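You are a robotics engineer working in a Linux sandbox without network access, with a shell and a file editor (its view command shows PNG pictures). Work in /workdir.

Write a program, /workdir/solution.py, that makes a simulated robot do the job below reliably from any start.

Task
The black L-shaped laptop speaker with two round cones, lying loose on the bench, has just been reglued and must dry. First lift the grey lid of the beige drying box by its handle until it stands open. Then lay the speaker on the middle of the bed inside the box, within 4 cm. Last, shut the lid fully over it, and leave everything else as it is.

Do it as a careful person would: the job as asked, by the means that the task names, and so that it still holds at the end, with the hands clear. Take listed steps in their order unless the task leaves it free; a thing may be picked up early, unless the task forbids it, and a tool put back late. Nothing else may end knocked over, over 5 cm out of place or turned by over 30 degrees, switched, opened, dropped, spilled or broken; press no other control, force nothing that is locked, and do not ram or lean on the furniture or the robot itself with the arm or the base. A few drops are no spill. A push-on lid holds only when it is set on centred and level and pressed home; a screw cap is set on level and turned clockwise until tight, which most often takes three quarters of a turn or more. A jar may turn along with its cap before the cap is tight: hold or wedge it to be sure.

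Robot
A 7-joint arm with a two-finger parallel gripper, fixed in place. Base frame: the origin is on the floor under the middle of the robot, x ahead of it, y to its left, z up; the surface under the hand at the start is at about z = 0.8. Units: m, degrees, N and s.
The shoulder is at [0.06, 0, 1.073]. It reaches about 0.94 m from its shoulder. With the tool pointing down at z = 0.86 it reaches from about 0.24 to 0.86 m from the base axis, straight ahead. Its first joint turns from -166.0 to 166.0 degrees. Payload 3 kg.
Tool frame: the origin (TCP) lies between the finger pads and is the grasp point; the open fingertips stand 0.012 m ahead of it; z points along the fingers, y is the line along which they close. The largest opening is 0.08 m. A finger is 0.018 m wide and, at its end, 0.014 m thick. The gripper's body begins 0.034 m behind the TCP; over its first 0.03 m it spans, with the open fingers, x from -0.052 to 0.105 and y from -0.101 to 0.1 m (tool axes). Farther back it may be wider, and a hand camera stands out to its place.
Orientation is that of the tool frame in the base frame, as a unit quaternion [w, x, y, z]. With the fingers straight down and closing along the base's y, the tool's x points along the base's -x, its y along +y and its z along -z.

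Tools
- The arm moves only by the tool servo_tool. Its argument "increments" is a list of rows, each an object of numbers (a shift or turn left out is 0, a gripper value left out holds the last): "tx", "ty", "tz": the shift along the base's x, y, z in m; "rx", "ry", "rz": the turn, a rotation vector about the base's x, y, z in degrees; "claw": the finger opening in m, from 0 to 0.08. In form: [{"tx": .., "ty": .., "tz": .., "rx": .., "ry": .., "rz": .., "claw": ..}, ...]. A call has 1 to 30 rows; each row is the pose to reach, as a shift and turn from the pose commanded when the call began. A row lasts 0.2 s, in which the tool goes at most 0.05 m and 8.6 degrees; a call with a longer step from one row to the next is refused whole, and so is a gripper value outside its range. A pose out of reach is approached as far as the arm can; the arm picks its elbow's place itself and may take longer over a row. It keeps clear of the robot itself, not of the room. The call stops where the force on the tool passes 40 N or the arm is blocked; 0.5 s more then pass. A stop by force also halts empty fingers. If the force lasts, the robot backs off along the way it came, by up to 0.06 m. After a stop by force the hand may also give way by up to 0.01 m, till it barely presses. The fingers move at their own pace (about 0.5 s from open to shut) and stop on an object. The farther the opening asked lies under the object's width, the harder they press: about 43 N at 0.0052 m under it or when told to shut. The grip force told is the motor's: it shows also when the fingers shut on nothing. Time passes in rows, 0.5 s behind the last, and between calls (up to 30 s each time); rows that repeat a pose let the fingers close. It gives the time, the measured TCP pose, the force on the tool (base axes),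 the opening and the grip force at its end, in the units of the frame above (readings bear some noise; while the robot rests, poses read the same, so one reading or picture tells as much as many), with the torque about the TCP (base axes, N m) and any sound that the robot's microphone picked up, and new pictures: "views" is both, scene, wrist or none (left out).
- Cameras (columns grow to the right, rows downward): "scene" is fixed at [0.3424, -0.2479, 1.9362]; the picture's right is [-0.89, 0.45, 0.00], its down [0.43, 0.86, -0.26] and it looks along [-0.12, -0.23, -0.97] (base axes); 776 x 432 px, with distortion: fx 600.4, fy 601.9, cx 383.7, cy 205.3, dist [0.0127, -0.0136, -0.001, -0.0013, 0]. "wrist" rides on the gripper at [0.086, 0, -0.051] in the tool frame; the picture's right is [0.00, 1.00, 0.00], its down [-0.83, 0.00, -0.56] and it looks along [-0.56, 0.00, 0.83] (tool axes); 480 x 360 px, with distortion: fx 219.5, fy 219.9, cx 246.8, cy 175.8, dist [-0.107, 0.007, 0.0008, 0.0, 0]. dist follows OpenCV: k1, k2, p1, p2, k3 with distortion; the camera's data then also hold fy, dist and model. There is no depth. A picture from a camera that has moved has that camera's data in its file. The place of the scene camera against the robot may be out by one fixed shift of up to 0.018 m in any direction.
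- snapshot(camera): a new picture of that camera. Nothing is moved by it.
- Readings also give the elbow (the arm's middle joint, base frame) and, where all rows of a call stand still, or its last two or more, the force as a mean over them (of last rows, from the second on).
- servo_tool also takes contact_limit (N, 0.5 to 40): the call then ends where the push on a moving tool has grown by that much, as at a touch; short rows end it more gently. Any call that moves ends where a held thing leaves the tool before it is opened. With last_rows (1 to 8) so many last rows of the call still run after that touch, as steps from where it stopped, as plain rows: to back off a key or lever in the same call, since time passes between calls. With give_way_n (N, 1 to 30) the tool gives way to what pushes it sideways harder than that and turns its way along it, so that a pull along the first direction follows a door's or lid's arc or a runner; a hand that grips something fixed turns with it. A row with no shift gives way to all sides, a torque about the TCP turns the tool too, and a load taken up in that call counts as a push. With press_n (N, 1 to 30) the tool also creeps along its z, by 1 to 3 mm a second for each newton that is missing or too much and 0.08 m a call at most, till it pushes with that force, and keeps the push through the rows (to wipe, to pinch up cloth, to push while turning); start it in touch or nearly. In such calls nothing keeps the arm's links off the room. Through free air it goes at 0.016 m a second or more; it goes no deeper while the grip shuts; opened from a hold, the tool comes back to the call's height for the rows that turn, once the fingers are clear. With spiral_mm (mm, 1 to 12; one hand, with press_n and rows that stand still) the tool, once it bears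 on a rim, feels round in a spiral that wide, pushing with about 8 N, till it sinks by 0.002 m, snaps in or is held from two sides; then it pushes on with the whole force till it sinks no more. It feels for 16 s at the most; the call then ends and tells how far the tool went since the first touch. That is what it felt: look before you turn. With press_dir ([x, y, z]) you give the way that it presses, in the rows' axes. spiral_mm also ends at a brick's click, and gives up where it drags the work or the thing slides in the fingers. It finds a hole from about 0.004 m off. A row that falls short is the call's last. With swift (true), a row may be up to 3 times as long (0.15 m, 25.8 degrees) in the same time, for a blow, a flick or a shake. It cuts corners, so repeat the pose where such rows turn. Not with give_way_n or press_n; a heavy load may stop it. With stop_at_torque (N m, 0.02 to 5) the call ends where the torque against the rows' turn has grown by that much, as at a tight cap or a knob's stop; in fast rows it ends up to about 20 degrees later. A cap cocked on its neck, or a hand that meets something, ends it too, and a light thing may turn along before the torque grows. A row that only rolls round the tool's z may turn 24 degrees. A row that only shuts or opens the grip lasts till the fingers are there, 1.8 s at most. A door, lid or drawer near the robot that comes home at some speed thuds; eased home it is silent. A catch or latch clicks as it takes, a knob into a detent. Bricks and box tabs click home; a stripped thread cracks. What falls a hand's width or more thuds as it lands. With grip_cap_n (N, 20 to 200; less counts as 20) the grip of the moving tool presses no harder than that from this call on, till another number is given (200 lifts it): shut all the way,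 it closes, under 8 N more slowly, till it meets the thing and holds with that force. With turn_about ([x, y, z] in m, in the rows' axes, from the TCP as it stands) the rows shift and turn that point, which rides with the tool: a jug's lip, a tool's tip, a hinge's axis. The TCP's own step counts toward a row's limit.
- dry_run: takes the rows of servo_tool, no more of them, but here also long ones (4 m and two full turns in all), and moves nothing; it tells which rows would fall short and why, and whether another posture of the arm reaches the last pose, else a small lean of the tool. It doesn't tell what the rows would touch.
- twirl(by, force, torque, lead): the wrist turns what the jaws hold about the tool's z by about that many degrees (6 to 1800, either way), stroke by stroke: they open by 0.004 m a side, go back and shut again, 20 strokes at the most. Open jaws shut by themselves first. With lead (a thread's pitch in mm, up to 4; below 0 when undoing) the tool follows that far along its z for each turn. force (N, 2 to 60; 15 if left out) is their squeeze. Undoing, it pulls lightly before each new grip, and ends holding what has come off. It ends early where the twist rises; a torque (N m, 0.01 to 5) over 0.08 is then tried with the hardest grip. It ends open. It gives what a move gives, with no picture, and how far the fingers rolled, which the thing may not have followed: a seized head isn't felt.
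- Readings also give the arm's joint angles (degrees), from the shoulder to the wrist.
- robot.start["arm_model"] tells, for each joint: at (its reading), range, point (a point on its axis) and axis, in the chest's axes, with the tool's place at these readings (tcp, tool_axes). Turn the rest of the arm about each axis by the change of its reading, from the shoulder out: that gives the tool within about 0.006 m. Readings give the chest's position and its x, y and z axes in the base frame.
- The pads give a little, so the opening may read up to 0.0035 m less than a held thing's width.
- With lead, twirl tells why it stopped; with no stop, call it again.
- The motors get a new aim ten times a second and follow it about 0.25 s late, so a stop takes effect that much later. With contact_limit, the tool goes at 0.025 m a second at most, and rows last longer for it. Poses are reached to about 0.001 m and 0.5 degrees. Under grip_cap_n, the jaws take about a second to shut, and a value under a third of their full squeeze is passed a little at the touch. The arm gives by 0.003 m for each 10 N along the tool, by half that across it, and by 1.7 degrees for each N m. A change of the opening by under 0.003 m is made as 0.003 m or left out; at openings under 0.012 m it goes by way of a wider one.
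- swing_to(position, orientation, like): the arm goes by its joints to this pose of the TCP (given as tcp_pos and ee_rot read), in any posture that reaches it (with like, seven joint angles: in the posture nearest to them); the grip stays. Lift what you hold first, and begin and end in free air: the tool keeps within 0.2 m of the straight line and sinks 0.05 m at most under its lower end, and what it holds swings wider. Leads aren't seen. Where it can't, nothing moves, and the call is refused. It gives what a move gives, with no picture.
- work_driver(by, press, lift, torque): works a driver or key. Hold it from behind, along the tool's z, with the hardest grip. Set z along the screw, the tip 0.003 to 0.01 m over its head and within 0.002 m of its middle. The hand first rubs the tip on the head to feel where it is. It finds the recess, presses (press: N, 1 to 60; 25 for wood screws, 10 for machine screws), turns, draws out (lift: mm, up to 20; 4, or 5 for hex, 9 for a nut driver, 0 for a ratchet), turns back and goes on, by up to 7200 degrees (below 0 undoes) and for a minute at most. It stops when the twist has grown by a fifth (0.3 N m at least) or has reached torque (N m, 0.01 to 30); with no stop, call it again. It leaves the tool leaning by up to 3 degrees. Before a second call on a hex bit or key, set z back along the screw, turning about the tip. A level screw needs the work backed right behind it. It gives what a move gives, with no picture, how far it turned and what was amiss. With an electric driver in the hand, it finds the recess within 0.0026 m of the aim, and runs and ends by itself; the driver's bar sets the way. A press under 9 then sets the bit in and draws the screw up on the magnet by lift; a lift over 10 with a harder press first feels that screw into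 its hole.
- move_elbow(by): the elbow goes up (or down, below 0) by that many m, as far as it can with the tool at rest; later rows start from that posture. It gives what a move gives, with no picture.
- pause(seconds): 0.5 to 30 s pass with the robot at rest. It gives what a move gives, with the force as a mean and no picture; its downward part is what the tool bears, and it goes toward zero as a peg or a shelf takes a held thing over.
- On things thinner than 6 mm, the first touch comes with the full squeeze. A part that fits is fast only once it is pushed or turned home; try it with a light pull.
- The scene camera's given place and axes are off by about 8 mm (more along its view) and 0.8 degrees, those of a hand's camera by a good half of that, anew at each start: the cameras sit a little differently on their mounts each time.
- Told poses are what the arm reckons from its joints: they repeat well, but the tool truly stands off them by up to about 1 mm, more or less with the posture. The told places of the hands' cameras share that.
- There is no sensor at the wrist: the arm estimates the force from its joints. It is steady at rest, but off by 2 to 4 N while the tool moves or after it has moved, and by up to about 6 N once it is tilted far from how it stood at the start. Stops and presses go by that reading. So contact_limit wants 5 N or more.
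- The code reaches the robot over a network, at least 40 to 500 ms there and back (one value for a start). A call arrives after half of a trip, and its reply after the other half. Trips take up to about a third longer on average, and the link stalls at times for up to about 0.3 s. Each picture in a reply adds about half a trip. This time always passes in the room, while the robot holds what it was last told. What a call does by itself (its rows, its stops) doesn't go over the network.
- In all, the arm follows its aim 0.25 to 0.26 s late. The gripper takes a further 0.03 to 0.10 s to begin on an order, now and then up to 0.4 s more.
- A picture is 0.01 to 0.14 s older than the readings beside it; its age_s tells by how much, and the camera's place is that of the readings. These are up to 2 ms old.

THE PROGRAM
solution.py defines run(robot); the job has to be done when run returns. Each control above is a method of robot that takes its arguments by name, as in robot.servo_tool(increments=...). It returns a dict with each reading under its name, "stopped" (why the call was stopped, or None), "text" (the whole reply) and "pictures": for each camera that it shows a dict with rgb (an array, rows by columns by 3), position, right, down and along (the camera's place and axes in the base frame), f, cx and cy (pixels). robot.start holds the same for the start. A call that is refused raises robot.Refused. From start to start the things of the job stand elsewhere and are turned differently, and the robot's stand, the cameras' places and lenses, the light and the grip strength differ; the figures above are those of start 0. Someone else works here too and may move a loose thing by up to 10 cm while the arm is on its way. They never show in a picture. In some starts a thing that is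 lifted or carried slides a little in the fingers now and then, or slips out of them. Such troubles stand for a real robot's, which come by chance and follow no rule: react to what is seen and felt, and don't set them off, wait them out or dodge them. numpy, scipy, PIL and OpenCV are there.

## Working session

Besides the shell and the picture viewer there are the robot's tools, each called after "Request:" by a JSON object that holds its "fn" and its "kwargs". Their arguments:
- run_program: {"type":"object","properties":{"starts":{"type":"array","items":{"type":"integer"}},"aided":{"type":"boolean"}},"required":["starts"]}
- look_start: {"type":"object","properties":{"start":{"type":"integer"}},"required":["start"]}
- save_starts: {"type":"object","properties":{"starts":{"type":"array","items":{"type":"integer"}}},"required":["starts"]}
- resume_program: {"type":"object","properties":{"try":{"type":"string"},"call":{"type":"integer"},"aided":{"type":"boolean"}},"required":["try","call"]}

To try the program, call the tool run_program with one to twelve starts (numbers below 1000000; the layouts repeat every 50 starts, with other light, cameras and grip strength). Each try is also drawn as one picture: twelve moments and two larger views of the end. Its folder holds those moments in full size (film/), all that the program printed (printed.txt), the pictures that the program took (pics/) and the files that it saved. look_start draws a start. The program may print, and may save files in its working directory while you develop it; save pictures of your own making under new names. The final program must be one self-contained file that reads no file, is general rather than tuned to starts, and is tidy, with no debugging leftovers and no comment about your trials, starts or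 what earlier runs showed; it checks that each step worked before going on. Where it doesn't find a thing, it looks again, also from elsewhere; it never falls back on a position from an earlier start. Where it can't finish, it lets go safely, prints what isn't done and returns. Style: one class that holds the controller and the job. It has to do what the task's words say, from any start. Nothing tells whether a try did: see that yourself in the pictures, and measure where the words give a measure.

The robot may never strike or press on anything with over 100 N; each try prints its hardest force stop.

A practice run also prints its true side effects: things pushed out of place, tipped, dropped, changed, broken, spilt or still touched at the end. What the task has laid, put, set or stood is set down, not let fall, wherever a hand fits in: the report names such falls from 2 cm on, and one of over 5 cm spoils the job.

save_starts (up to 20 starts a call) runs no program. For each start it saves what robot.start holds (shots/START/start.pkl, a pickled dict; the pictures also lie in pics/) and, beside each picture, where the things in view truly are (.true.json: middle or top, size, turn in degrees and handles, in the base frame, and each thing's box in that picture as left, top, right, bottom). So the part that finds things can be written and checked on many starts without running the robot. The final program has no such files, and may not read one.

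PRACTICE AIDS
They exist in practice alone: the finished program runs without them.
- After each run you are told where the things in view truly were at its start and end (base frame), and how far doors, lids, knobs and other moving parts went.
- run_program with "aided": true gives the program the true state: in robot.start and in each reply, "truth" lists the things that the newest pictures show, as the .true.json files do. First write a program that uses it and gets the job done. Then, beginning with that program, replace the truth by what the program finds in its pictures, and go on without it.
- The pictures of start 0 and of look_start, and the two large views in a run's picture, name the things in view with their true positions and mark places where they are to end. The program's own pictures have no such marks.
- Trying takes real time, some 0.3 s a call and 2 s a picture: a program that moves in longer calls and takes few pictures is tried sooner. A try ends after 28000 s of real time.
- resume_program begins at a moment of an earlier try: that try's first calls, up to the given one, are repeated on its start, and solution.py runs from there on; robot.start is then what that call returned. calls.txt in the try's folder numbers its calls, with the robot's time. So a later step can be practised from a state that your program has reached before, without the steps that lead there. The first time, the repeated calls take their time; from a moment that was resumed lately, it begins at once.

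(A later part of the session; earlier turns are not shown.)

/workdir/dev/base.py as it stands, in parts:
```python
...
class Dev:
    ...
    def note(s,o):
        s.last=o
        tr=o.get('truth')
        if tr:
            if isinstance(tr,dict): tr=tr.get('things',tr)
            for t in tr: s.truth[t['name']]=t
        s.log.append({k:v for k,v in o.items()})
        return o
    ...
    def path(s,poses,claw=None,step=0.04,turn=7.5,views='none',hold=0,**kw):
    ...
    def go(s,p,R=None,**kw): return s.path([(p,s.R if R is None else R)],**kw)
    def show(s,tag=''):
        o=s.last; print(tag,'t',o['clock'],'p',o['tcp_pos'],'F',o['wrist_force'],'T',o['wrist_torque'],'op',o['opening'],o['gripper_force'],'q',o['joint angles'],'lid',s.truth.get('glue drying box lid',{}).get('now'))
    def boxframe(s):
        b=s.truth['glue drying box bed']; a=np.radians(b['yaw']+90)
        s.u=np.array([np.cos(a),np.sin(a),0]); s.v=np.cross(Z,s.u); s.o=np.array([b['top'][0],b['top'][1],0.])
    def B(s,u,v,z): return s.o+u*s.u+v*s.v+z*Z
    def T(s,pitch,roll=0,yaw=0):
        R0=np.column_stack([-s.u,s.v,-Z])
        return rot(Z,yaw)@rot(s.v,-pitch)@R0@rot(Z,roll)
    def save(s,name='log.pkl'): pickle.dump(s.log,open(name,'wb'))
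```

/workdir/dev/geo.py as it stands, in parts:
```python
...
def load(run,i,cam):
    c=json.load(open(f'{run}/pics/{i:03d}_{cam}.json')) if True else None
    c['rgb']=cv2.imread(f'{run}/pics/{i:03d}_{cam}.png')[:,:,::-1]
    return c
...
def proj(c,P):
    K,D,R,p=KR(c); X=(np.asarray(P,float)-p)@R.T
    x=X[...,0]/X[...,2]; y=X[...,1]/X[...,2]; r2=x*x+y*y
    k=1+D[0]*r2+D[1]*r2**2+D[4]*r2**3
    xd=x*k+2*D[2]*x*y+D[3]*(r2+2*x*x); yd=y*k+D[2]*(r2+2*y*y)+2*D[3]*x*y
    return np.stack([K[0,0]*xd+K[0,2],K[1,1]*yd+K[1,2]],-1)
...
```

View /workdir/view/a.png

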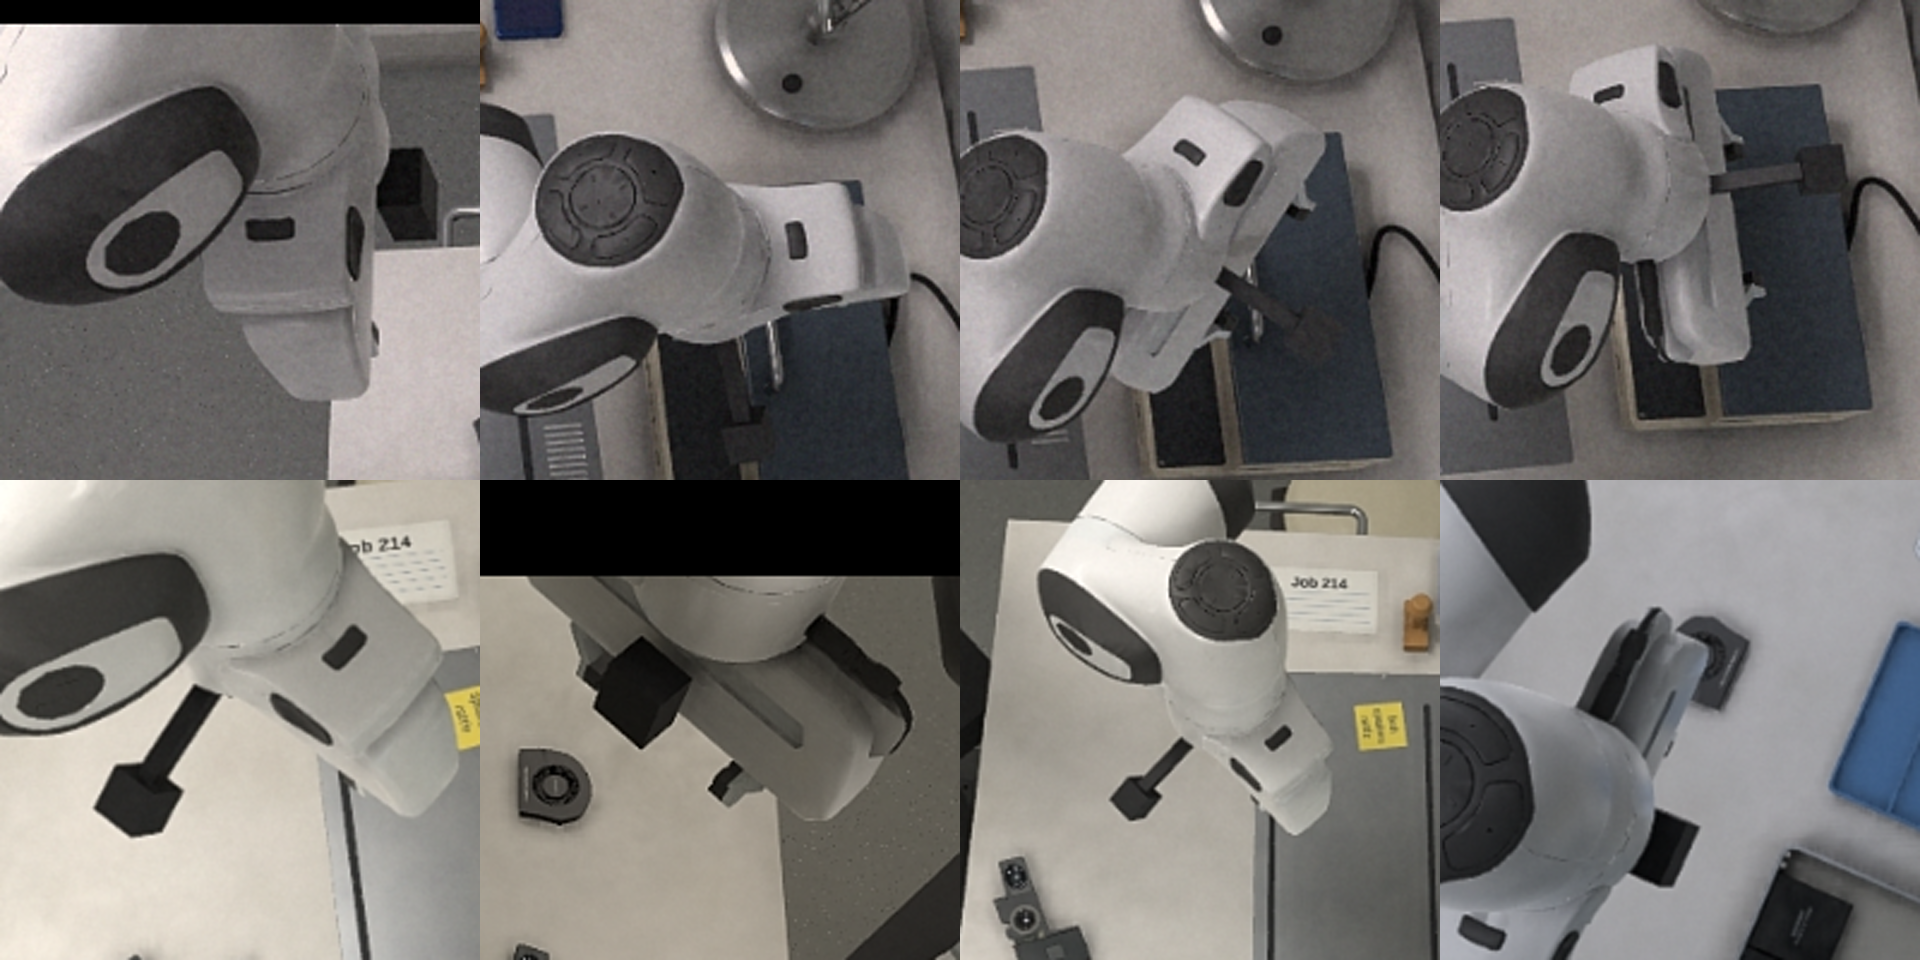

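```bash
cd /workdir; cat > dev/e2.py <<'E'
def run(robot):
    d=Dev(robot); d.boxframe()
    def H(th,back=0,pitch=40):
        a=np.radians(th+16.0); r=0.0978
        return d.B(0.054-r*np.cos(a)-back*np.sin(np.radians(pitch)),0,0.867+r*np.sin(a)+back*np.cos(np.radians(pitch)))
    R=d.T(40,-90)
    d.go(d.B(-0.2,0,1.05),R,claw=0.03); d.show('pre')
    d.go(H(0,0.05),R,views='both'); d.show('pre')
    d.go(H(0,0.004),R,step=0.01,views='both'); d.show('at')
    d.go(H(0,0.004),R,claw=0.0,grip_cap_n=20,hold=2,views='wrist'); d.show('grip')
    def arc(a,b):
        d.path([(H(t,0.004),R) for t in np.linspace(a,b,int(abs(b-a)/2.5)+1)[1:]],views='wrist'); d.show(f'arc {b}')
    for a,b in ((0,10),(10,20),(20,30)): arc(a,b)
    d.go(d.p,claw=0.03,hold=3,views='wrist'); d.show('released')
    d.note(robot.pause(seconds=3)); d.go(d.p,views='both'); d.show('waited')
    d.go(d.p,claw=0.0,hold=2,views='wrist'); d.show('grip')
    for a,b in ((30,40),(40,50),(50,55),(55,60),(60,65),(65,70)): arc(a,b)
    d.go(d.p,claw=0.014,hold=3,views='wrist'); d.show('released')
    d.note(robot.pause(seconds=3)); d.go(d.p,views='both'); d.show('waited')
    d.save()
E
cat dev/base.py dev/e2.py > solution.py
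```

```text
(no output)
```

Request:
{"fn": "run_program", "kwargs": {"starts": [9], "aided": true}}

```text
start 9: the program ran to its end; ended at 42 s after 20 calls; force stops 0; side effects: dryer lid is still touched; picture: runs/004_start9/film.png
truly, at the start (base frame, m): glue drying box lid middle [0.878, 0.12, 0.866], turned to -0.0 degrees (shut 0.0, open 100.0); left-channel speaker middle [0.302, 0.243, 0.805], turned -83.0 degrees; glue drying box bed top [0.88, 0.12, 0.836], turned -90.0 degrees
truly, at the end (base frame, m): glue drying box lid middle [0.926, 0.12, 0.914], turned to 56.8 degrees (shut 0.0, open 100.0); left-channel speaker middle [0.302, 0.243, 0.805], turned -83.0 degrees; glue drying box bed top [0.903, 0.12, 0.836], turned -89.0 degrees; glue drying box plug middle [1.047, 0.12, 1.04], turned -90.0 degrees; glue drying box cord middle [1.023, 0.129, 0.861]; glue drying box middle [0.873, 0.119, 0.831], turned -89.0 degrees; glue drying box power key middle [0.816, 0.221, 0.836], slid to -0.0 (shut 0.0, open 0.002); desk lamp switch middle [0.908, 0.343, 0.822], slid to -0.0 (shut 0.0, open 0.002); star driver middle [0.775, -0.095, 0.872], turned -90.0 degrees; desk lamp middle [0.836, 0.39, 1.028], turned -90.0 degrees; five point driver middle [0.775, -0.131, 0.872], turned -90.0 degrees; cross driver middle [0.776, -0.167, 0.872], turned -90.0 degrees; driver block middle [0.775, -0.15, 0.821], turned -90.0 degrees; bottom cover middle [0.601, 0.15, 0.802], turned -88.0 degrees; fault note middle [0.61, 0.27, 0.802], turned -82.0 degrees; microfibre cloth middle [0.928, -0.253, 0.803], its own corners [[0.85, -0.169, 0.803], [0.845, -0.326, 0.803], [1.002, -0.334, 0.803], [1.007, -0.177, 0.803]], 100% lying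 open
truly, parts that move: glue drying box lid turns from 0 (shut) to 100 (open) degrees: -0 at the start, -0 to 60.4 on the way, 56.8 at the end; glue drying box power key slides from 0 (shut) to 2 (open) mm: -0 at the start, -0 to -0 on the way, -0 at the end; desk lamp switch slides from 0 (shut) to 2 (open) mm: -0 at the start, -0 to -0 on the way, -0 at the end
3.6, -60.8] lid 9.5
arc 20 t 13.8 p [0.8522, 0.1205, 0.9282] F [-0.8, 1.5, -2.6] T [0.27, 0.26, -0.46] op 0.0074 32.6 q [13.0, 42.8, -6.9, 92.3, -18.6, 6.0, -61.9] lid 20.6
arc 30 t 15.6 p [0.863, 0.1203, 0.9402] F [-4.1, 1.6, -0.9] T [0.13, -0.12, -0.43] op 0.0074 32.2 q [11.4, 43.2, -4.9, 89.3, -18.0, 8.7, -63.5] lid 30.1
released t 17.6 p [0.8632, 0.1203, 0.9404] F [1.1, -0.4, -0.2] T [0.12, -0.03, -0.08] op 0.0296 0.0 q [11.2, 43.3, -4.8, 89.5, -18.2, 7.9, -63.8] lid 27.3
waited t 22.7 p [0.8632, 0.1203, 0.9404] F [1.0, -0.4, -0.2] T [0.13, -0.03, -0.07] op 0.0296 0.1 q [11.3, 43.3, -4.8, 89.5, -18.2, 7.9, -63.8] lid 27.3
grip t 25.4 p [0.8633, 0.1203, 0.9404] F [0.8, 0.2, 0.4] T [0.29, 0.14, -0.31] op 0.0074 34.3 q [11.3, 43.3, -4.9, 89.5, -18.1, 8.0, -63.5] lid 30.3
arc 40 t 27.2 p [0.876, 0.1202, 0.9511] F [-2.4, 0.4, -0.4] T [0.44, 0.16, -0.13] op 0.0074 33.9 q [10.2, 44.4, -3.4, 85.5, -17.4, 11.0, -64.8] lid 40.3
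arc 50 t 29.0 p [0.8909, 0.12, 0.9596] F [-2.0, -0.1, 0.4] T [0.35, 0.21, -0.32] op 0.0074 33.7 q [9.1, 46.3, -2.0, 80.7, -16.8, 13.9, -66.2] lid 50.2
arc 55 t 30.4 p [0.8993, 0.1202, 0.9628] F [-1.2, 0.0, -0.1] T [0.44, 0.38, -0.31] op 0.0074 34.3 q [8.6, 47.7, -1.4, 77.8, -16.4, 15.5, -66.9] lid 55.6
arc 60 t 31.9 p [0.9047, 0.1202, 0.9644] F [-9.1, -1.6, 2.7] T [0.42, 0.89, -0.22] op 0.0074 33.7 q [7.9, 48.8, -0.1, 75.0, -15.8, 18.4, -68.2] lid 58.5
STOP None err 0.00592619014392675 | clock: 33.3; tcp_pos: [0.9104, 0.1196, 0.9652]; ee_rot: [0.23, -0.669, 0.67, -0.225]; wrist_force: [-14.2, -4.1, 0.9]; wrist_torque: [0.41, 1.36, 0.12]; opening: 0.0074; gripper_force: 33.2; joint angles: [6.7, 50.2, 1.7, 71.8, -14.9, 21.4, -70.4]; elbow: [0.353, 0.037, 1.2119]; joints allow a turn about the tool's z of: [220.0, -160.0]; chest position: [-0.0004, -0.0002, 1.0731]; chest axes: [[1.0, 0.0, 0.0004], [0.0, 1.0, 0.0001], [-0.0004, -0.0001, 1.0]]
arc 65 t 33.3 p [0.9104, 0.1196, 0.9652] F [-14.2, -4.1, 0.9] T [0.41, 1.36, 0.12] op 0.0074 33.2 q [6.7, 50.2, 1.7, 71.8, -14.9, 21.4, -70.4] lid 60.4
arc 70 t 34.7 p [0.9258, 0.1207, 0.9642] F [-9.6, -2.0, -3.8] T [0.62, 1.31, 0.37] op 0.0074 33.6 q [7.0, 53.6, 1.1, 67.0, -15.4, 20.4, -70.4] lid 57.9
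released t 36.5 p [0.9277, 0.1206, 0.966] F [-8.0, -2.0, -2.1] T [0.32, 0.64, -0.04] op 0.0152 3.3 q [7.4, 53.8, 0.4, 66.7, -15.7, 19.8, -69.6] lid 56.8
waited t 41.6 p [0.9276, 0.1206, 0.9661] F [-8.3, -2.1, -2.1] T [0.32, 0.61, -0.04] op 0.0155 3.4 q [7.5, 53.7, 0.3, 66.8, -15.7, 19.7, -69.6] lid 56.8
```

```bash
cd /workdir; head -8 runs/004_start9/printed.txt | cut -c1-200; cat runs/004_start9/calls.txt | cut -c1-150 | head -30; ls runs/004_start9/pics | grep wrist.png | tr '\n' ' '; python3 - <<'E'
import cv2,numpy as np,glob
f=sorted(glob.glob('runs/004_start9/pics/*wrist.png'))
ims=[cv2.imread(f[i]) for i in (1,2,3,6,7,8,9,11,12,13,15,17)]
cv2.imwrite('view/a.png',np.vstack([np.hstack(ims[k:k+4]) for k in (0,4,8)]))
E
```

```text
pre t 3.3 p [0.6801, 0.1197, 1.0506] F [0.1, -0.6, 1.0] T [0.39, -0.11, -0.06] op 0.03 0.1 q [27.7, 5.6, -20.0, 130.0, -33.3, 6.1, -49.7] lid -0.0
pre t 5.3 p [0.8074, 0.1195, 0.932] F [1.4, 0.6, 0.6] T [0.15, 0.01, -0.17] op 0.03 0.1 q [15.6, 35.9, -9.9, 104.1, -23.7, 0.8, -56.6] lid -0.0
at t 7.4 p [0.8375, 0.1196, 0.8981] F [0.4, 0.0, 2.1] T [0.17, 0.19, -0.09] op 0.03 0.2 q [14.6, 44.1, -9.0, 95.7, -19.0, 1.0, -60.5] lid -0.0
grip t 10.2 p [0.8369, 0.1203, 0.8974] F [0.7, 0.0, 1.7] T [0.33, 0.13, -0.03] op 0.0074 32.6 q [15.2, 44.1, -9.6, 95.8, -19.0, 1.0, -60.0] lid 0.3
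arc 10 t 12.0 p [0.8427, 0.1204, 0.9117] F [-1.5, 0.5, -3.0] T [0.13, 0.21, -0.51] op 0.0074 32.9 q [14.3, 43.2, -8.4, 94.5, -18.9, 3.6, -60.8] lid 9.5
arc 20 t 13.8 p [0.8522, 0.1205, 0.9282] F [-0.8, 1.5, -2.6] T [0.27, 0.26, -0.46] op 0.0074 32.6 q [13.0, 42.8, -6.9, 92.3, -18.6, 6.0, -61.9] lid 20.6
arc 30 t 15.6 p [0.863, 0.1203, 0.9402] F [-4.1, 1.6, -0.9] T [0.13, -0.12, -0.43] op 0.0074 32.2 q [11.4, 43.2, -4.9, 89.3, -18.0, 8.7, -63.5] lid 30.1
released t 17.6 p [0.8632, 0.1203, 0.9404] F [1.1, -0.4, -0.2] T [0.12, -0.03, -0.08] op 0.0296 0.0 q [11.2, 43.3, -4.8, 89.5, -18.2, 7.9, -63.8] lid 27.3
1 3.3 s servo_tool
2 5.3 s servo_tool
3 7.4 s servo_tool
4 10.2 s servo_tool
5 12.0 s servo_tool
6 13.8 s servo_tool
7 15.6 s servo_tool
8 17.6 s servo_tool
9 21.6 s pause
10 22.7 s servo_tool
11 25.4 s servo_tool
12 27.2 s servo_tool
13 29.0 s servo_tool
14 30.4 s servo_tool
15 31.9 s servo_tool
16 33.3 s servo_tool
17 34.7 s servo_tool
18 36.5 s servo_tool
19 40.5 s pause
20 41.6 s servo_tool
000_wrist.png 002_wrist.png 003_wrist.png 004_wrist.png 005_wrist.png 006_wrist.png 008_wrist.png 009_wrist.png 012_wrist.png 013_wrist.png 014_wrist.png 015_wrist.png 017_wrist.png 018_wrist.png 019_wrist.png 020_wrist.png 022_wrist.png 025_wrist.png 
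```

View /workdir/view/a.png

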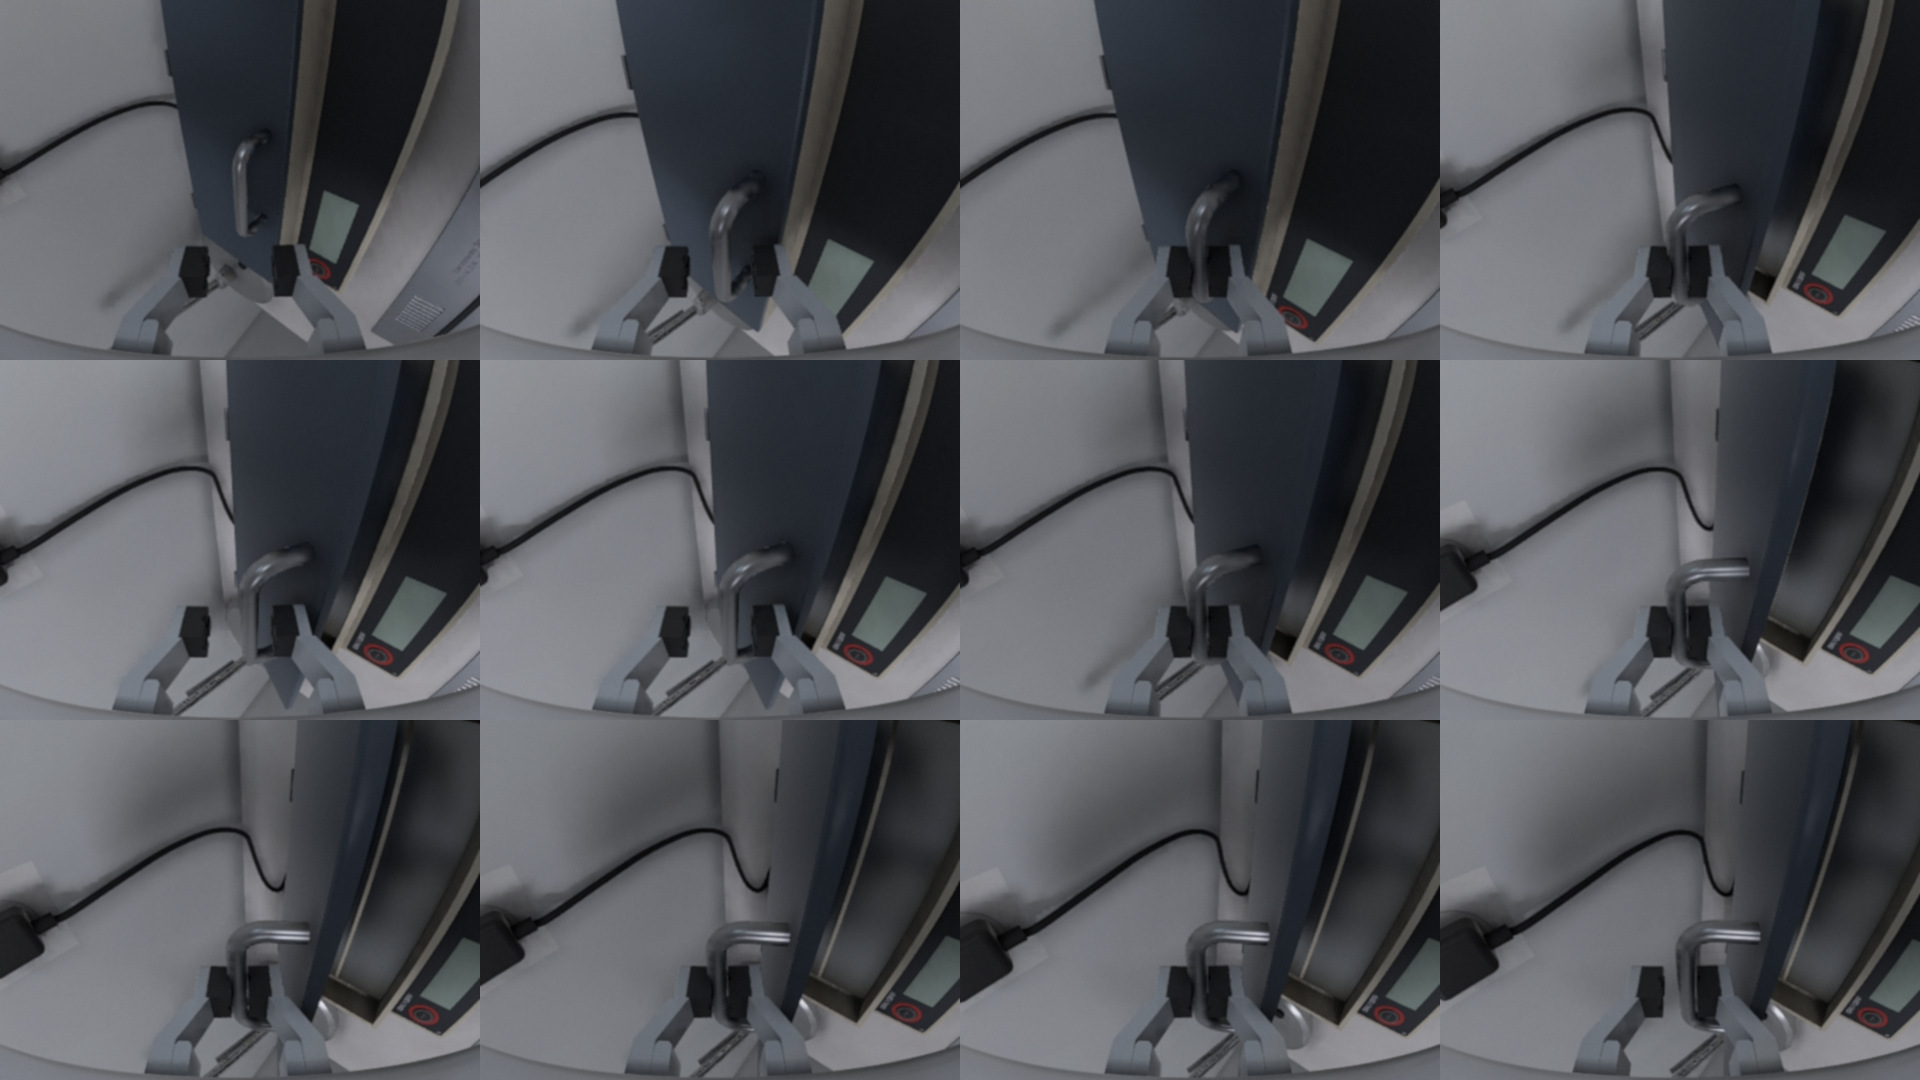

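```bash
cd /workdir; cat >> dev/geo.py <<'E'
def start(i):
    s=pickle.load(open(f'/workdir/shots/{i}/start.pkl','rb')); T={}
    for c in ('wrist','scene'):
        for t in json.load(open(f'/workdir/shots/{i}/pics/000_{c}.true.json'))['things']: T[t['name']]=t
    l=T['glue drying box lid']; ax=np.array(l['axis'],float); ax/=np.linalg.norm(ax)
    u=np.cross(ax,[0,0,1.]); o=np.array(l['pivot'])-0.054*u; o[2]=0
    s['T']=T; s['Rb']=np.column_stack([u,ax,[0,0,1]]); s['ob']=o
    return s
def inbox(s,c):
    c=dict(c); R=s['Rb']
    c['position']=R.T@(np.array(c['position'])-s['ob'])
    for k in ('right','down','along'): c[k]=R.T@np.array(c[k])
    return c
def ortho(c,z,u0,u1,v0,v1,res):
    U,V=np.meshgrid(np.arange(u1,u0,-res),np.arange(v1,v0,-res),indexing='ij')
    px=proj(c,np.stack([U,V,U*0+z],-1)).astype(np.float32)
    return cv2.remap(np.ascontiguousarray(c['rgb']),px[...,0],px[...,1],cv2.INTER_CUBIC)
E
python3 - <<'E'
import sys; sys.path.insert(0,'dev')
from geo import *
ims=[]
for i in (4,10,7,39,23,22):
    s=start(i); c=inbox(s,s['pictures']['scene']); print(i,c['position'])
    im=np.ascontiguousarray(c['rgb'][:,:,::-1])
    def line(a,b,col):
        P=proj(c,np.linspace(a,b,30)).astype(np.int32); cv2.polylines(im,[P],False,col,1)
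    line([0.19,-.8,.8],[0.19,.4,.8],(0,255,0))
    for z,col in ((1.25,(0,0,255)),(1.35,(255,0,0))): line([0.0,-.8,z],[0.0,.4,z],col)
    ims.append(im)
cv2.imwrite('view/a.png',np.vstack([np.hstack(ims[k:k+2]) for k in (0,2,4)]))
for i in range(40):
    s=start(i); sp=s['T']['left-channel speaker']; R=s['Rb']
    sh=R.T@(np.array([0.06,0,0])-s['ob']); p=R.T@(np.array(sp['centre'])-s['ob'])
    print(i,'shoulder',sh[:2].round(3),'spk',p[:2].round(3),'r',np.hypot(*(p-sh)[:2]).round(3),end=' | ' if i%2==0 else '\n')
E
```

```text
4 [-0.3809 -0.4529  2.2066]
10 [-0.3628 -0.3554  2.2493]
7 [-0.3454 -0.0283  1.944 ]
39 [-0.4843 -0.0074  1.9318]
23 [-0.34   -0.0299  1.9221]
22 [-0.6013 -0.2733  2.217 ]
0 shoulder [-0.838  0.223] spk [-0.626  0.028] r 0.287 | 1 shoulder [-0.82 -0.22] spk [-0.483 -0.105] r 0.356
2 shoulder [-0.88 -0.01] spk [-0.598  0.028] r 0.285 | 3 shoulder [-0.838 -0.128] spk [-0.553 -0.065] r 0.292
4 shoulder [-0.838  0.223] spk [-0.602 -0.099] r 0.399 | 5 shoulder [-0.82 -0.32] spk [-0.63  -0.039] r 0.339
6 shoulder [-0.837 -0.078] spk [-0.483 -0.053] r 0.355 | 7 shoulder [-0.838 -0.278] spk [-0.635 -0.054] r 0.302
8 shoulder [-0.838 -0.028] spk [-0.565 -0.06 ] r 0.275 | 9 shoulder [-0.82 -0.12] spk [-0.578  0.123] r 0.343
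10 shoulder [-0.82 -0.02] spk [-0.609 -0.167] r 0.257 | 11 shoulder [-0.82 -0.12] spk [-0.535  0.061] r 0.338
12 shoulder [-0.838  0.223] spk [-0.602 -0.096] r 0.396 | 13 shoulder [-0.838 -0.177] spk [-0.582 -0.083] r 0.272
14 shoulder [-0.82 -0.12] spk [-0.498  0.098] r 0.389 | 15 shoulder [-0.82 -0.22] spk [-0.575 -0.085] r 0.28
16 shoulder [-0.82 -0.12] spk [-0.472  0.061] r 0.392 | 17 shoulder [-0.82 -0.12] spk [-0.555  0.074] r 0.328
18 shoulder [-0.82  0.08] spk [-0.577 -0.086] r 0.294 | 19 shoulder [-0.82 -0.12] spk [-0.5    0.081] r 0.378
20 shoulder [-0.838 -0.077] spk [-0.584 -0.086] r 0.254 | 21 shoulder [-0.82 -0.07] spk [-0.528  0.038] r 0.311
22 shoulder [-0.82 -0.07] spk [-0.558 -0.187] r 0.287 | 23 shoulder [-0.88 -0.11] spk [-0.585 -0.151] r 0.298
24 shoulder [-0.82 -0.12] spk [-0.499 -0.073] r 0.324 | 25 shoulder [-0.838 -0.028] spk [-0.537 -0.076] r 0.304
26 shoulder [-0.82 -0.22] spk [-0.586 -0.057] r 0.285 | 27 shoulder [-0.838 -0.077] spk [-0.561  0.064] r 0.31
28 shoulder [-0.82  0.08] spk [-0.613 -0.135] r 0.298 | 29 shoulder [-0.82 -0.22] spk [-0.542 -0.059] r 0.321
30 shoulder [-0.82 -0.12] spk [-0.514 -0.138] r 0.307 | 31 shoulder [-0.838 -0.077] spk [-0.568 -0.158] r 0.282
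32 shoulder [-0.82 -0.12] spk [-0.552 -0.165] r 0.272 | 33 shoulder [-0.82 -0.07] spk [-0.498 -0.146] r 0.331
34 shoulder [-0.838 -0.077] spk [-0.598  0.03 ] r 0.262 | 35 shoulder [-0.82 -0.07] spk [-0.545  0.083] r 0.315
36 shoulder [-0.82 -0.22] spk [-0.48  -0.032] r 0.389 | 37 shoulder [-0.82 -0.12] spk [-0.548 -0.184] r 0.279
38 shoulder [-0.82 -0.12] spk [-0.576  0.067] r 0.307 | 39 shoulder [-0.838  0.223] spk [-0.635 -0.064] r 0.351
```

View /workdir/view/a.png

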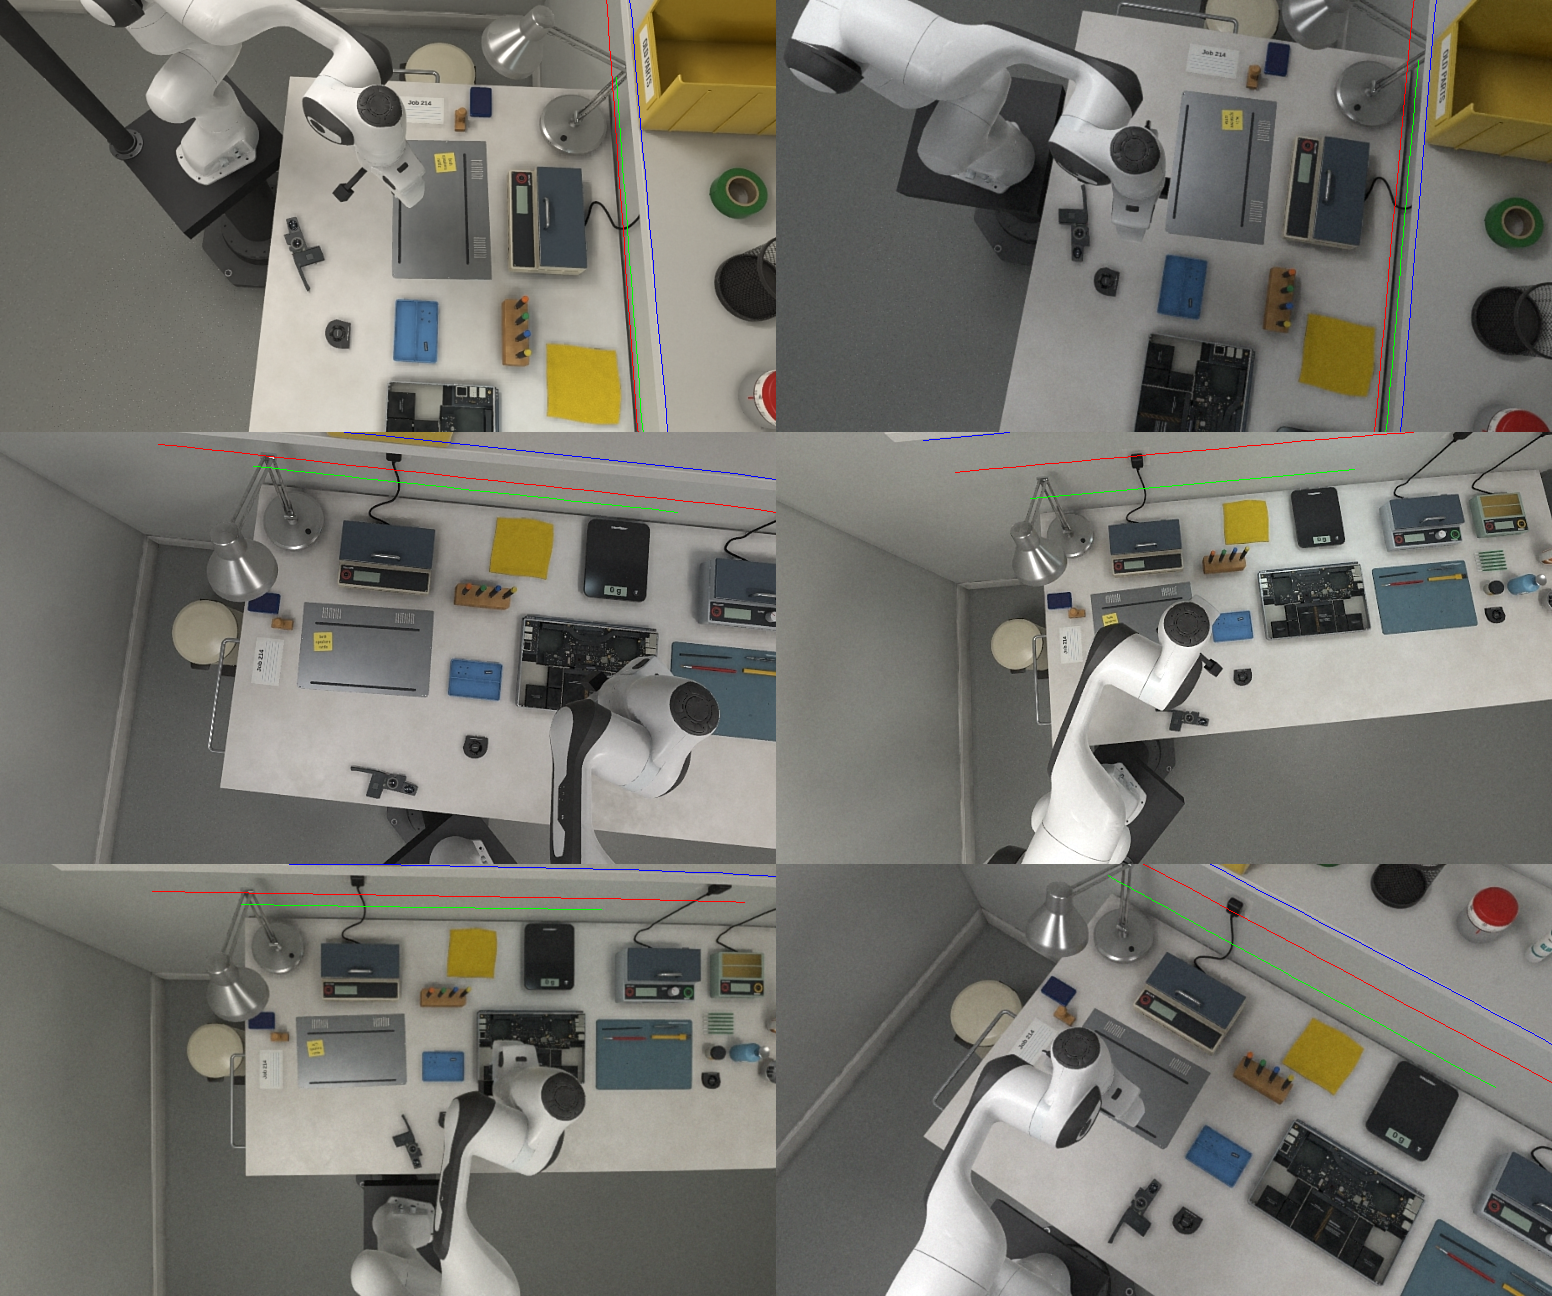

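```bash
cd /workdir; cat > dev/e3.py <<'E'
def run(robot):
    d=Dev(robot); d.boxframe()
    sp=np.array(d.truth['left-channel speaker']['centre'])
    for dz,off,roll in ((0.14,0.04,0),(0.07,0.02,0),(0.07,0.02,60),(0.07,0.02,-90),(0.07,0.0,-170)):
        R=d.T(0,roll); 
        if roll==-90: d.go(d.p,d.T(0,0))
        d.go(sp+dz*Z-off*R[:,0],R,views='wrist'); d.show('spk')
    def H(th,pitch,a=0.004,b=0.0):
        t=np.radians(th+16.0); r=0.0978; f=np.radians(pitch)
        return d.B(0.054-r*np.cos(t)-a*np.sin(f)-b*np.cos(f),0,0.867+r*np.sin(t)+a*np.cos(f)-b*np.sin(f)), d.T(pitch,-90)
    d.go(d.B(-0.4,0,1.05),d.T(10,-90),claw=0.018)
    d.path([H(0,40,0.1),H(0,40,0.04)]); d.path([H(0,40)],step=0.01)
    d.go(d.p,claw=0.0,grip_cap_n=20,hold=2,views='wrist'); d.show('grip')
    def arc(a,b,pa,pb,**k):
        n=int(abs(b-a)/2.5)+1
        d.path([H(t,p,**k) for t,p in zip(np.linspace(a,b,n)[1:],np.linspace(pa,pb,n)[1:])],views='wrist'); d.show(f'arc {b}')
    arc(0,7.5,40,40)
    d.go(d.p,claw=0.016,hold=3); d.note(robot.pause(seconds=3)); d.go(d.p,views='wrist'); d.show('released')
    d.go(d.p,claw=0.0,hold=2)
    arc(7.5,52,40,38)
    d.go(d.p,claw=0.014,hold=3,views='wrist'); d.show('released')
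    d.path([H(52,38,0.05)],step=0.01,views='wrist'); d.show('back')
    d.path([H(52,38,0.05,0.0635)],claw=0.08,views='wrist'); d.show('prehook')
    d.path([H(52,38,0.004,0.0635)],step=0.01,views='wrist'); d.show('hooked')
    arc(52,62,38,34,a=0.004,b=0.06) if False else None
    for t0,t1,p0,p1 in ((52,62,38,34),(62,72,34,27),(72,80,27,22),(80,85,22,19),(85,88,19,18)):
        n=int(abs(t1-t0)/2.5)+1
        d.path([H(t,p,0.004,0.06) for t,p in zip(np.linspace(t0,t1,n)[1:],np.linspace(p0,p1,n)[1:])],views='wrist'); d.show(f'hook {t1}')
    d.path([H(88,18,0.05,0.06)],step=0.01,views='wrist'); d.show('out')
    for (u,v,z,pitch,roll,yaw) in [(-0.08,0,1.05,10,-90,0),(-0.08,0,1.0,5,0,0),(-0.04,0,0.95,5,0,0),(-0.1,0,0.95,20,0,0),(-0.06,-0.05,0.97,10,0,30)]:
        d.go(d.B(u,v,z),d.T(pitch,roll,yaw),views='both' if roll==0 and pitch==20 else 'wrist'); d.show(str((u,v,z,pitch,roll,yaw)))
    d.go(d.B(-0.4,-0.2,1.1),d.T(0),views='both')
    d.save()
E
cat dev/base.py dev/e3.py > solution.py
```

```text
(no output)
```

Request:
{"fn": "run_program", "kwargs": {"starts": [19], "aided": true}}

```text
start 19: the program ran to its end; ended at 62 s after 32 calls; force stops 0; side effects: none; picture: runs/005_start19/film.png
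truly, at the start (base frame, m): glue drying box lid middle [0.878, 0.12, 0.866], turned to -0.0 degrees (shut 0.0, open 100.0); left-channel speaker middle [0.38, 0.201, 0.805], turned -85.0 degrees; glue drying box bed top [0.88, 0.12, 0.836], turned -90.0 degrees; bottom cover middle [0.601, 0.15, 0.802], turned -88.0 degrees; right-hand laptop fan middle [0.37, -0.171, 0.804], turned -90.0 degrees; right-hand fan wheel middle [0.37, -0.17, 0.804], turned to -0.0 degrees (shut 0.0, open 360.0); fault note middle [0.61, 0.27, 0.802], turned -82.0 degrees; screw tray middle [0.55, -0.155, 0.804], turned -90.0 degrees
truly, at the end (base frame, m): glue drying box lid middle [0.931, 0.12, 0.923], turned to 87.7 degrees (shut 0.0, open 100.0); left-channel speaker middle [0.38, 0.201, 0.805], turned -85.0 degrees; glue drying box bed top [0.88, 0.12, 0.836], turned -90.0 degrees; screw tray middle [0.55, -0.155, 0.804], turned -90.0 degrees; right-hand fan wheel middle [0.37, -0.17, 0.804], turned to -0.0 degrees (shut 0.0, open 360.0); right-hand laptop fan middle [0.37, -0.171, 0.804], turned -90.0 degrees; battery link middle [0.574, -0.189, 0.804], turned -82.0 degrees; star driver middle [0.775, -0.095, 0.872], turned -90.0 degrees; five point driver middle [0.775, -0.131, 0.872], turned -90.0 degrees; cross driver middle [0.776, -0.167, 0.872], turned -90.0 degrees; flat driver middle [0.776, -0.204, 0.872], turned -90.0 degrees; bottom cover middle [0.601, 0.15, 0.802], turned -88.0 degrees; port board middle [0.682, -0.292, 0.817], turned -90.0 degrees; driver block middle [0.775, -0.15, 0.821], turned -90.0 degrees
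truly, parts that move: glue drying box lid turns from 0 (shut) to 100 (open) degrees: -0 at the start, -0 to 87.7 on the way, 87.7 at the end; right-hand fan wheel turns from 0 (shut) to 360 (open) degrees: -0 at the start, -0 to -0 on the way, -0 at the end; glue drying box power key slides from 0 (shut) to 2 (open) mm: -0 at the start, -0 to -0 on the way, -0 at the end; desk lamp switch slides from 0 (shut) to 2 (open) mm: -0 at the start, -0 to -0 on the way, -0 at the end
, 0.9606] F [-1.4, 1.4, -2.6] T [-0.07, -0.13, -0.59] op 0.0076 32.0 q [2.3, 47.5, 7.0, 77.4, -26.7, 19.3, -61.8] lid 52.5
released t 37.4 p [0.8946, 0.1199, 0.9606] F [0.4, 1.6, -2.0] T [-0.18, -0.23, -0.28] op 0.0135 0.1 q [1.9, 47.5, 7.5, 77.4, -26.6, 19.2, -62.5] lid 52.5
back t 39.3 p [0.8662, 0.1197, 0.9972] F [0.3, 2.5, 0.2] T [-0.21, -0.14, -0.16] op 0.0135 0.0 q [1.3, 39.0, 7.9, 86.6, -26.9, 18.6, -61.4] lid 52.5
prehook t 40.4 p [0.8166, 0.1197, 0.9582] F [0.4, 0.1, 1.7] T [0.05, 0.04, 0.0] op 0.0799 0.2 q [5.7, 34.2, 1.1, 100.5, -32.5, 8.5, -53.0] lid 52.5
hooked t 42.1 p [0.8453, 0.1201, 0.9227] F [-0.8, 0.9, 0.7] T [-0.15, -0.21, -0.11] op 0.0799 0.1 q [5.5, 42.2, 1.3, 92.2, -31.9, 8.9, -53.9] lid 52.5
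hook 62 t 43.6 p [0.8615, 0.1199, 0.9314] F [-2.4, 1.4, -2.0] T [-0.21, -0.16, -0.09] op 0.0797 0.0 q [1.3, 44.3, 7.8, 85.7, -27.9, 18.2, -60.7] lid 61.1
hook 72 t 45.3 p [0.8752, 0.1198, 0.9406] F [-2.0, 0.7, -2.3] T [-0.05, -0.32, -0.11] op 0.0797 0.1 q [-1.0, 47.8, 12.9, 75.8, -23.0, 32.2, -67.8] lid 71.2
hook 80 t 46.6 p [0.8874, 0.1199, 0.9448] F [-3.1, 1.5, -1.6] T [-0.14, -0.3, -0.08] op 0.0797 0.0 q [-0.8, 52.4, 14.7, 65.3, -20.4, 42.7, -71.6] lid 79.4
hook 85 t 47.8 p [0.8944, 0.1204, 0.9472] F [-2.1, 1.1, -1.4] T [-0.03, -0.37, -0.11] op 0.0799 0.1 q [0.1, 56.5, 15.2, 56.5, -19.1, 50.3, -73.6] lid 84.5
hook 88 t 48.7 p [0.899, 0.1204, 0.9471] F [-2.1, 2.6, -1.0] T [-0.09, -0.32, -0.06] op 0.0799 0.1 q [0.8, 58.8, 15.1, 51.8, -18.8, 53.3, -74.6] lid 87.3
out t 50.5 p [0.885, 0.1197, 0.9914] F [0.7, 0.8, 0.2] T [-0.03, -0.05, -0.07] op 0.0799 0.0 q [-0.3, 51.7, 15.8, 58.1, -18.4, 54.2, -74.0] lid 87.7
(-0.08, 0, 1.05, 10, -90, 0) t 52.0 p [0.7996, 0.1198, 1.0502] F [-0.1, -0.6, 0.9] T [0.12, -0.06, -0.03] op 0.0799 0.1 q [-4.4, 33.5, 18.8, 78.3, -14.1, 60.2, -73.5] lid 87.7
(-0.08, 0, 1.0, 5, 0, 0) t 55.3 p [0.7998, 0.1197, 0.9998] F [-0.6, 0.7, 1.4] T [0.01, -0.33, 0.03] op 0.0799 0.1 q [6.3, 37.7, 4.2, 75.5, -3.6, 61.9, 11.2] lid 87.7
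(-0.04, 0, 0.95, 5, 0, 0) t 56.4 p [0.8399, 0.12, 0.9502] F [0.1, 1.5, 1.4] T [-0.04, -0.08, 0.02] op 0.0799 0.0 q [6.6, 50.3, 3.8, 61.0, -3.8, 63.8, 10.3] lid 87.7
(-0.1, 0, 0.95, 20, 0, 0) t 57.8 p [0.7797, 0.1197, 0.9506] F [0.0, 1.2, 0.1] T [-0.09, -0.08, -0.01] op 0.0799 0.1 q [8.3, 30.6, 1.5, 99.9, -7.9, 29.9, 15.6] lid 87.7
(-0.06, -0.05, 0.97, 10, 0, 30) t 59.5 p [0.8202, 0.0698, 0.9707] F [0.3, 0.5, 1.7] T [-0.11, -0.13, -0.06] op 0.0799 0.0 q [-4.4, 40.2, 12.0, 77.7, -3.9, 53.8, -23.9] lid 87.7
```

```bash
cd /workdir; sed -n 1,9p runs/005_start19/printed.txt | cut -c1-200; ls runs/005_start19/pics | grep wrist.png | tr '\n' ' '; python3 - <<'E'
import cv2,numpy as np,glob
f=sorted(glob.glob('runs/005_start19/pics/*wrist.png'))
ims=[cv2.resize(cv2.imread(f[i]),None,fx=1.33,fy=1.33,interpolation=cv2.INTER_CUBIC) for i in (1,2,3,4,5,13,-6,-5,-3)]
cv2.imwrite('view/a.png',np.vstack([np.hstack(ims[k:k+3]) for k in (0,3,6)]))
E
```

```text
spk t 1.8 p [0.4199, 0.2004, 0.9454] F [0.7, -0.8, 0.1] T [0.18, -0.08, 0.04] op 0.0799 0.1 q [18.2, -11.6, 11.3, 152.3, 3.4, 39.2, 26.6] lid -0.0
spk t 2.9 p [0.3998, 0.2008, 0.8755] F [0.4, -0.1, 1.1] T [0.05, 0.02, 0.04] op 0.0799 0.1 q [18.2, -3.0, 12.7, 157.3, 1.5, 25.7, 29.5] lid -0.0
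spk t 5.3 p [0.3904, 0.1838, 0.8754] F [0.1, 1.4, -1.0] T [-0.13, 0.0, 0.04] op 0.0799 0.1 q [14.0, -5.6, 15.9, 160.4, 3.3, 24.9, 86.9] lid -0.0
spk t 10.9 p [0.3797, 0.221, 0.8749] F [1.4, 0.2, 0.0] T [0.07, -0.09, 0.13] op 0.0799 0.0 q [26.7, -3.7, 8.2, 158.2, 1.0, 25.6, -56.2] lid -0.0
spk t 13.8 p [0.3803, 0.2008, 0.8749] F [-0.3, 1.9, -2.3] T [-0.09, -0.16, 0.06] op 0.0799 0.0 q [30.5, -5.4, 1.6, 160.4, 0.5, 24.9, -138.6] lid -0.0
grip t 22.6 p [0.8373, 0.1197, 0.8967] F [1.2, 1.9, 0.1] T [-0.11, -0.05, -0.26] op 0.0076 21.4 q [10.2, 44.1, -5.3, 94.3, -32.9, 2.3, -49.5] lid 0.4
arc 7.5 t 23.9 p [0.8408, 0.1196, 0.9079] F [-2.2, 1.0, -3.1] T [-0.15, -0.14, -0.35] op 0.0077 22.0 q [9.1, 43.3, -3.6, 93.7, -32.4, 4.3, -50.7] lid 7.1
released t 30.1 p [0.842, 0.1199, 0.9091] F [-0.1, 2.7, -0.8] T [-0.2, -0.2, -0.2] op 0.0157 0.1 q [8.4, 43.3, -2.8, 93.4, -32.4, 4.4, -51.6] lid 7.4
arc 52 t 35.7 p [0.8946, 0.12, 0.9606] F [-1.4, 1.4, -2.6] T [-0.07, -0.13, -0.59] op 0.0076 32.0 q [2.3, 47.5, 7.0, 77.4, -26.7, 19.3, -61.8] lid 52.5
000_wrist.png 001_wrist.png 002_wrist.png 003_wrist.png 006_wrist.png 008_wrist.png 013_wrist.png 015_wrist.png 019_wrist.png 021_wrist.png 023_wrist.png 024_wrist.png 025_wrist.png 026_wrist.png 028_wrist.png 029_wrist.png 030_wrist.png 031_wrist.png 033_wrist.png 034_wrist.png 035_wrist.png 036_wrist.png 038_wrist.png 039_wrist.png 040_wrist.png 041_wrist.png 
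```

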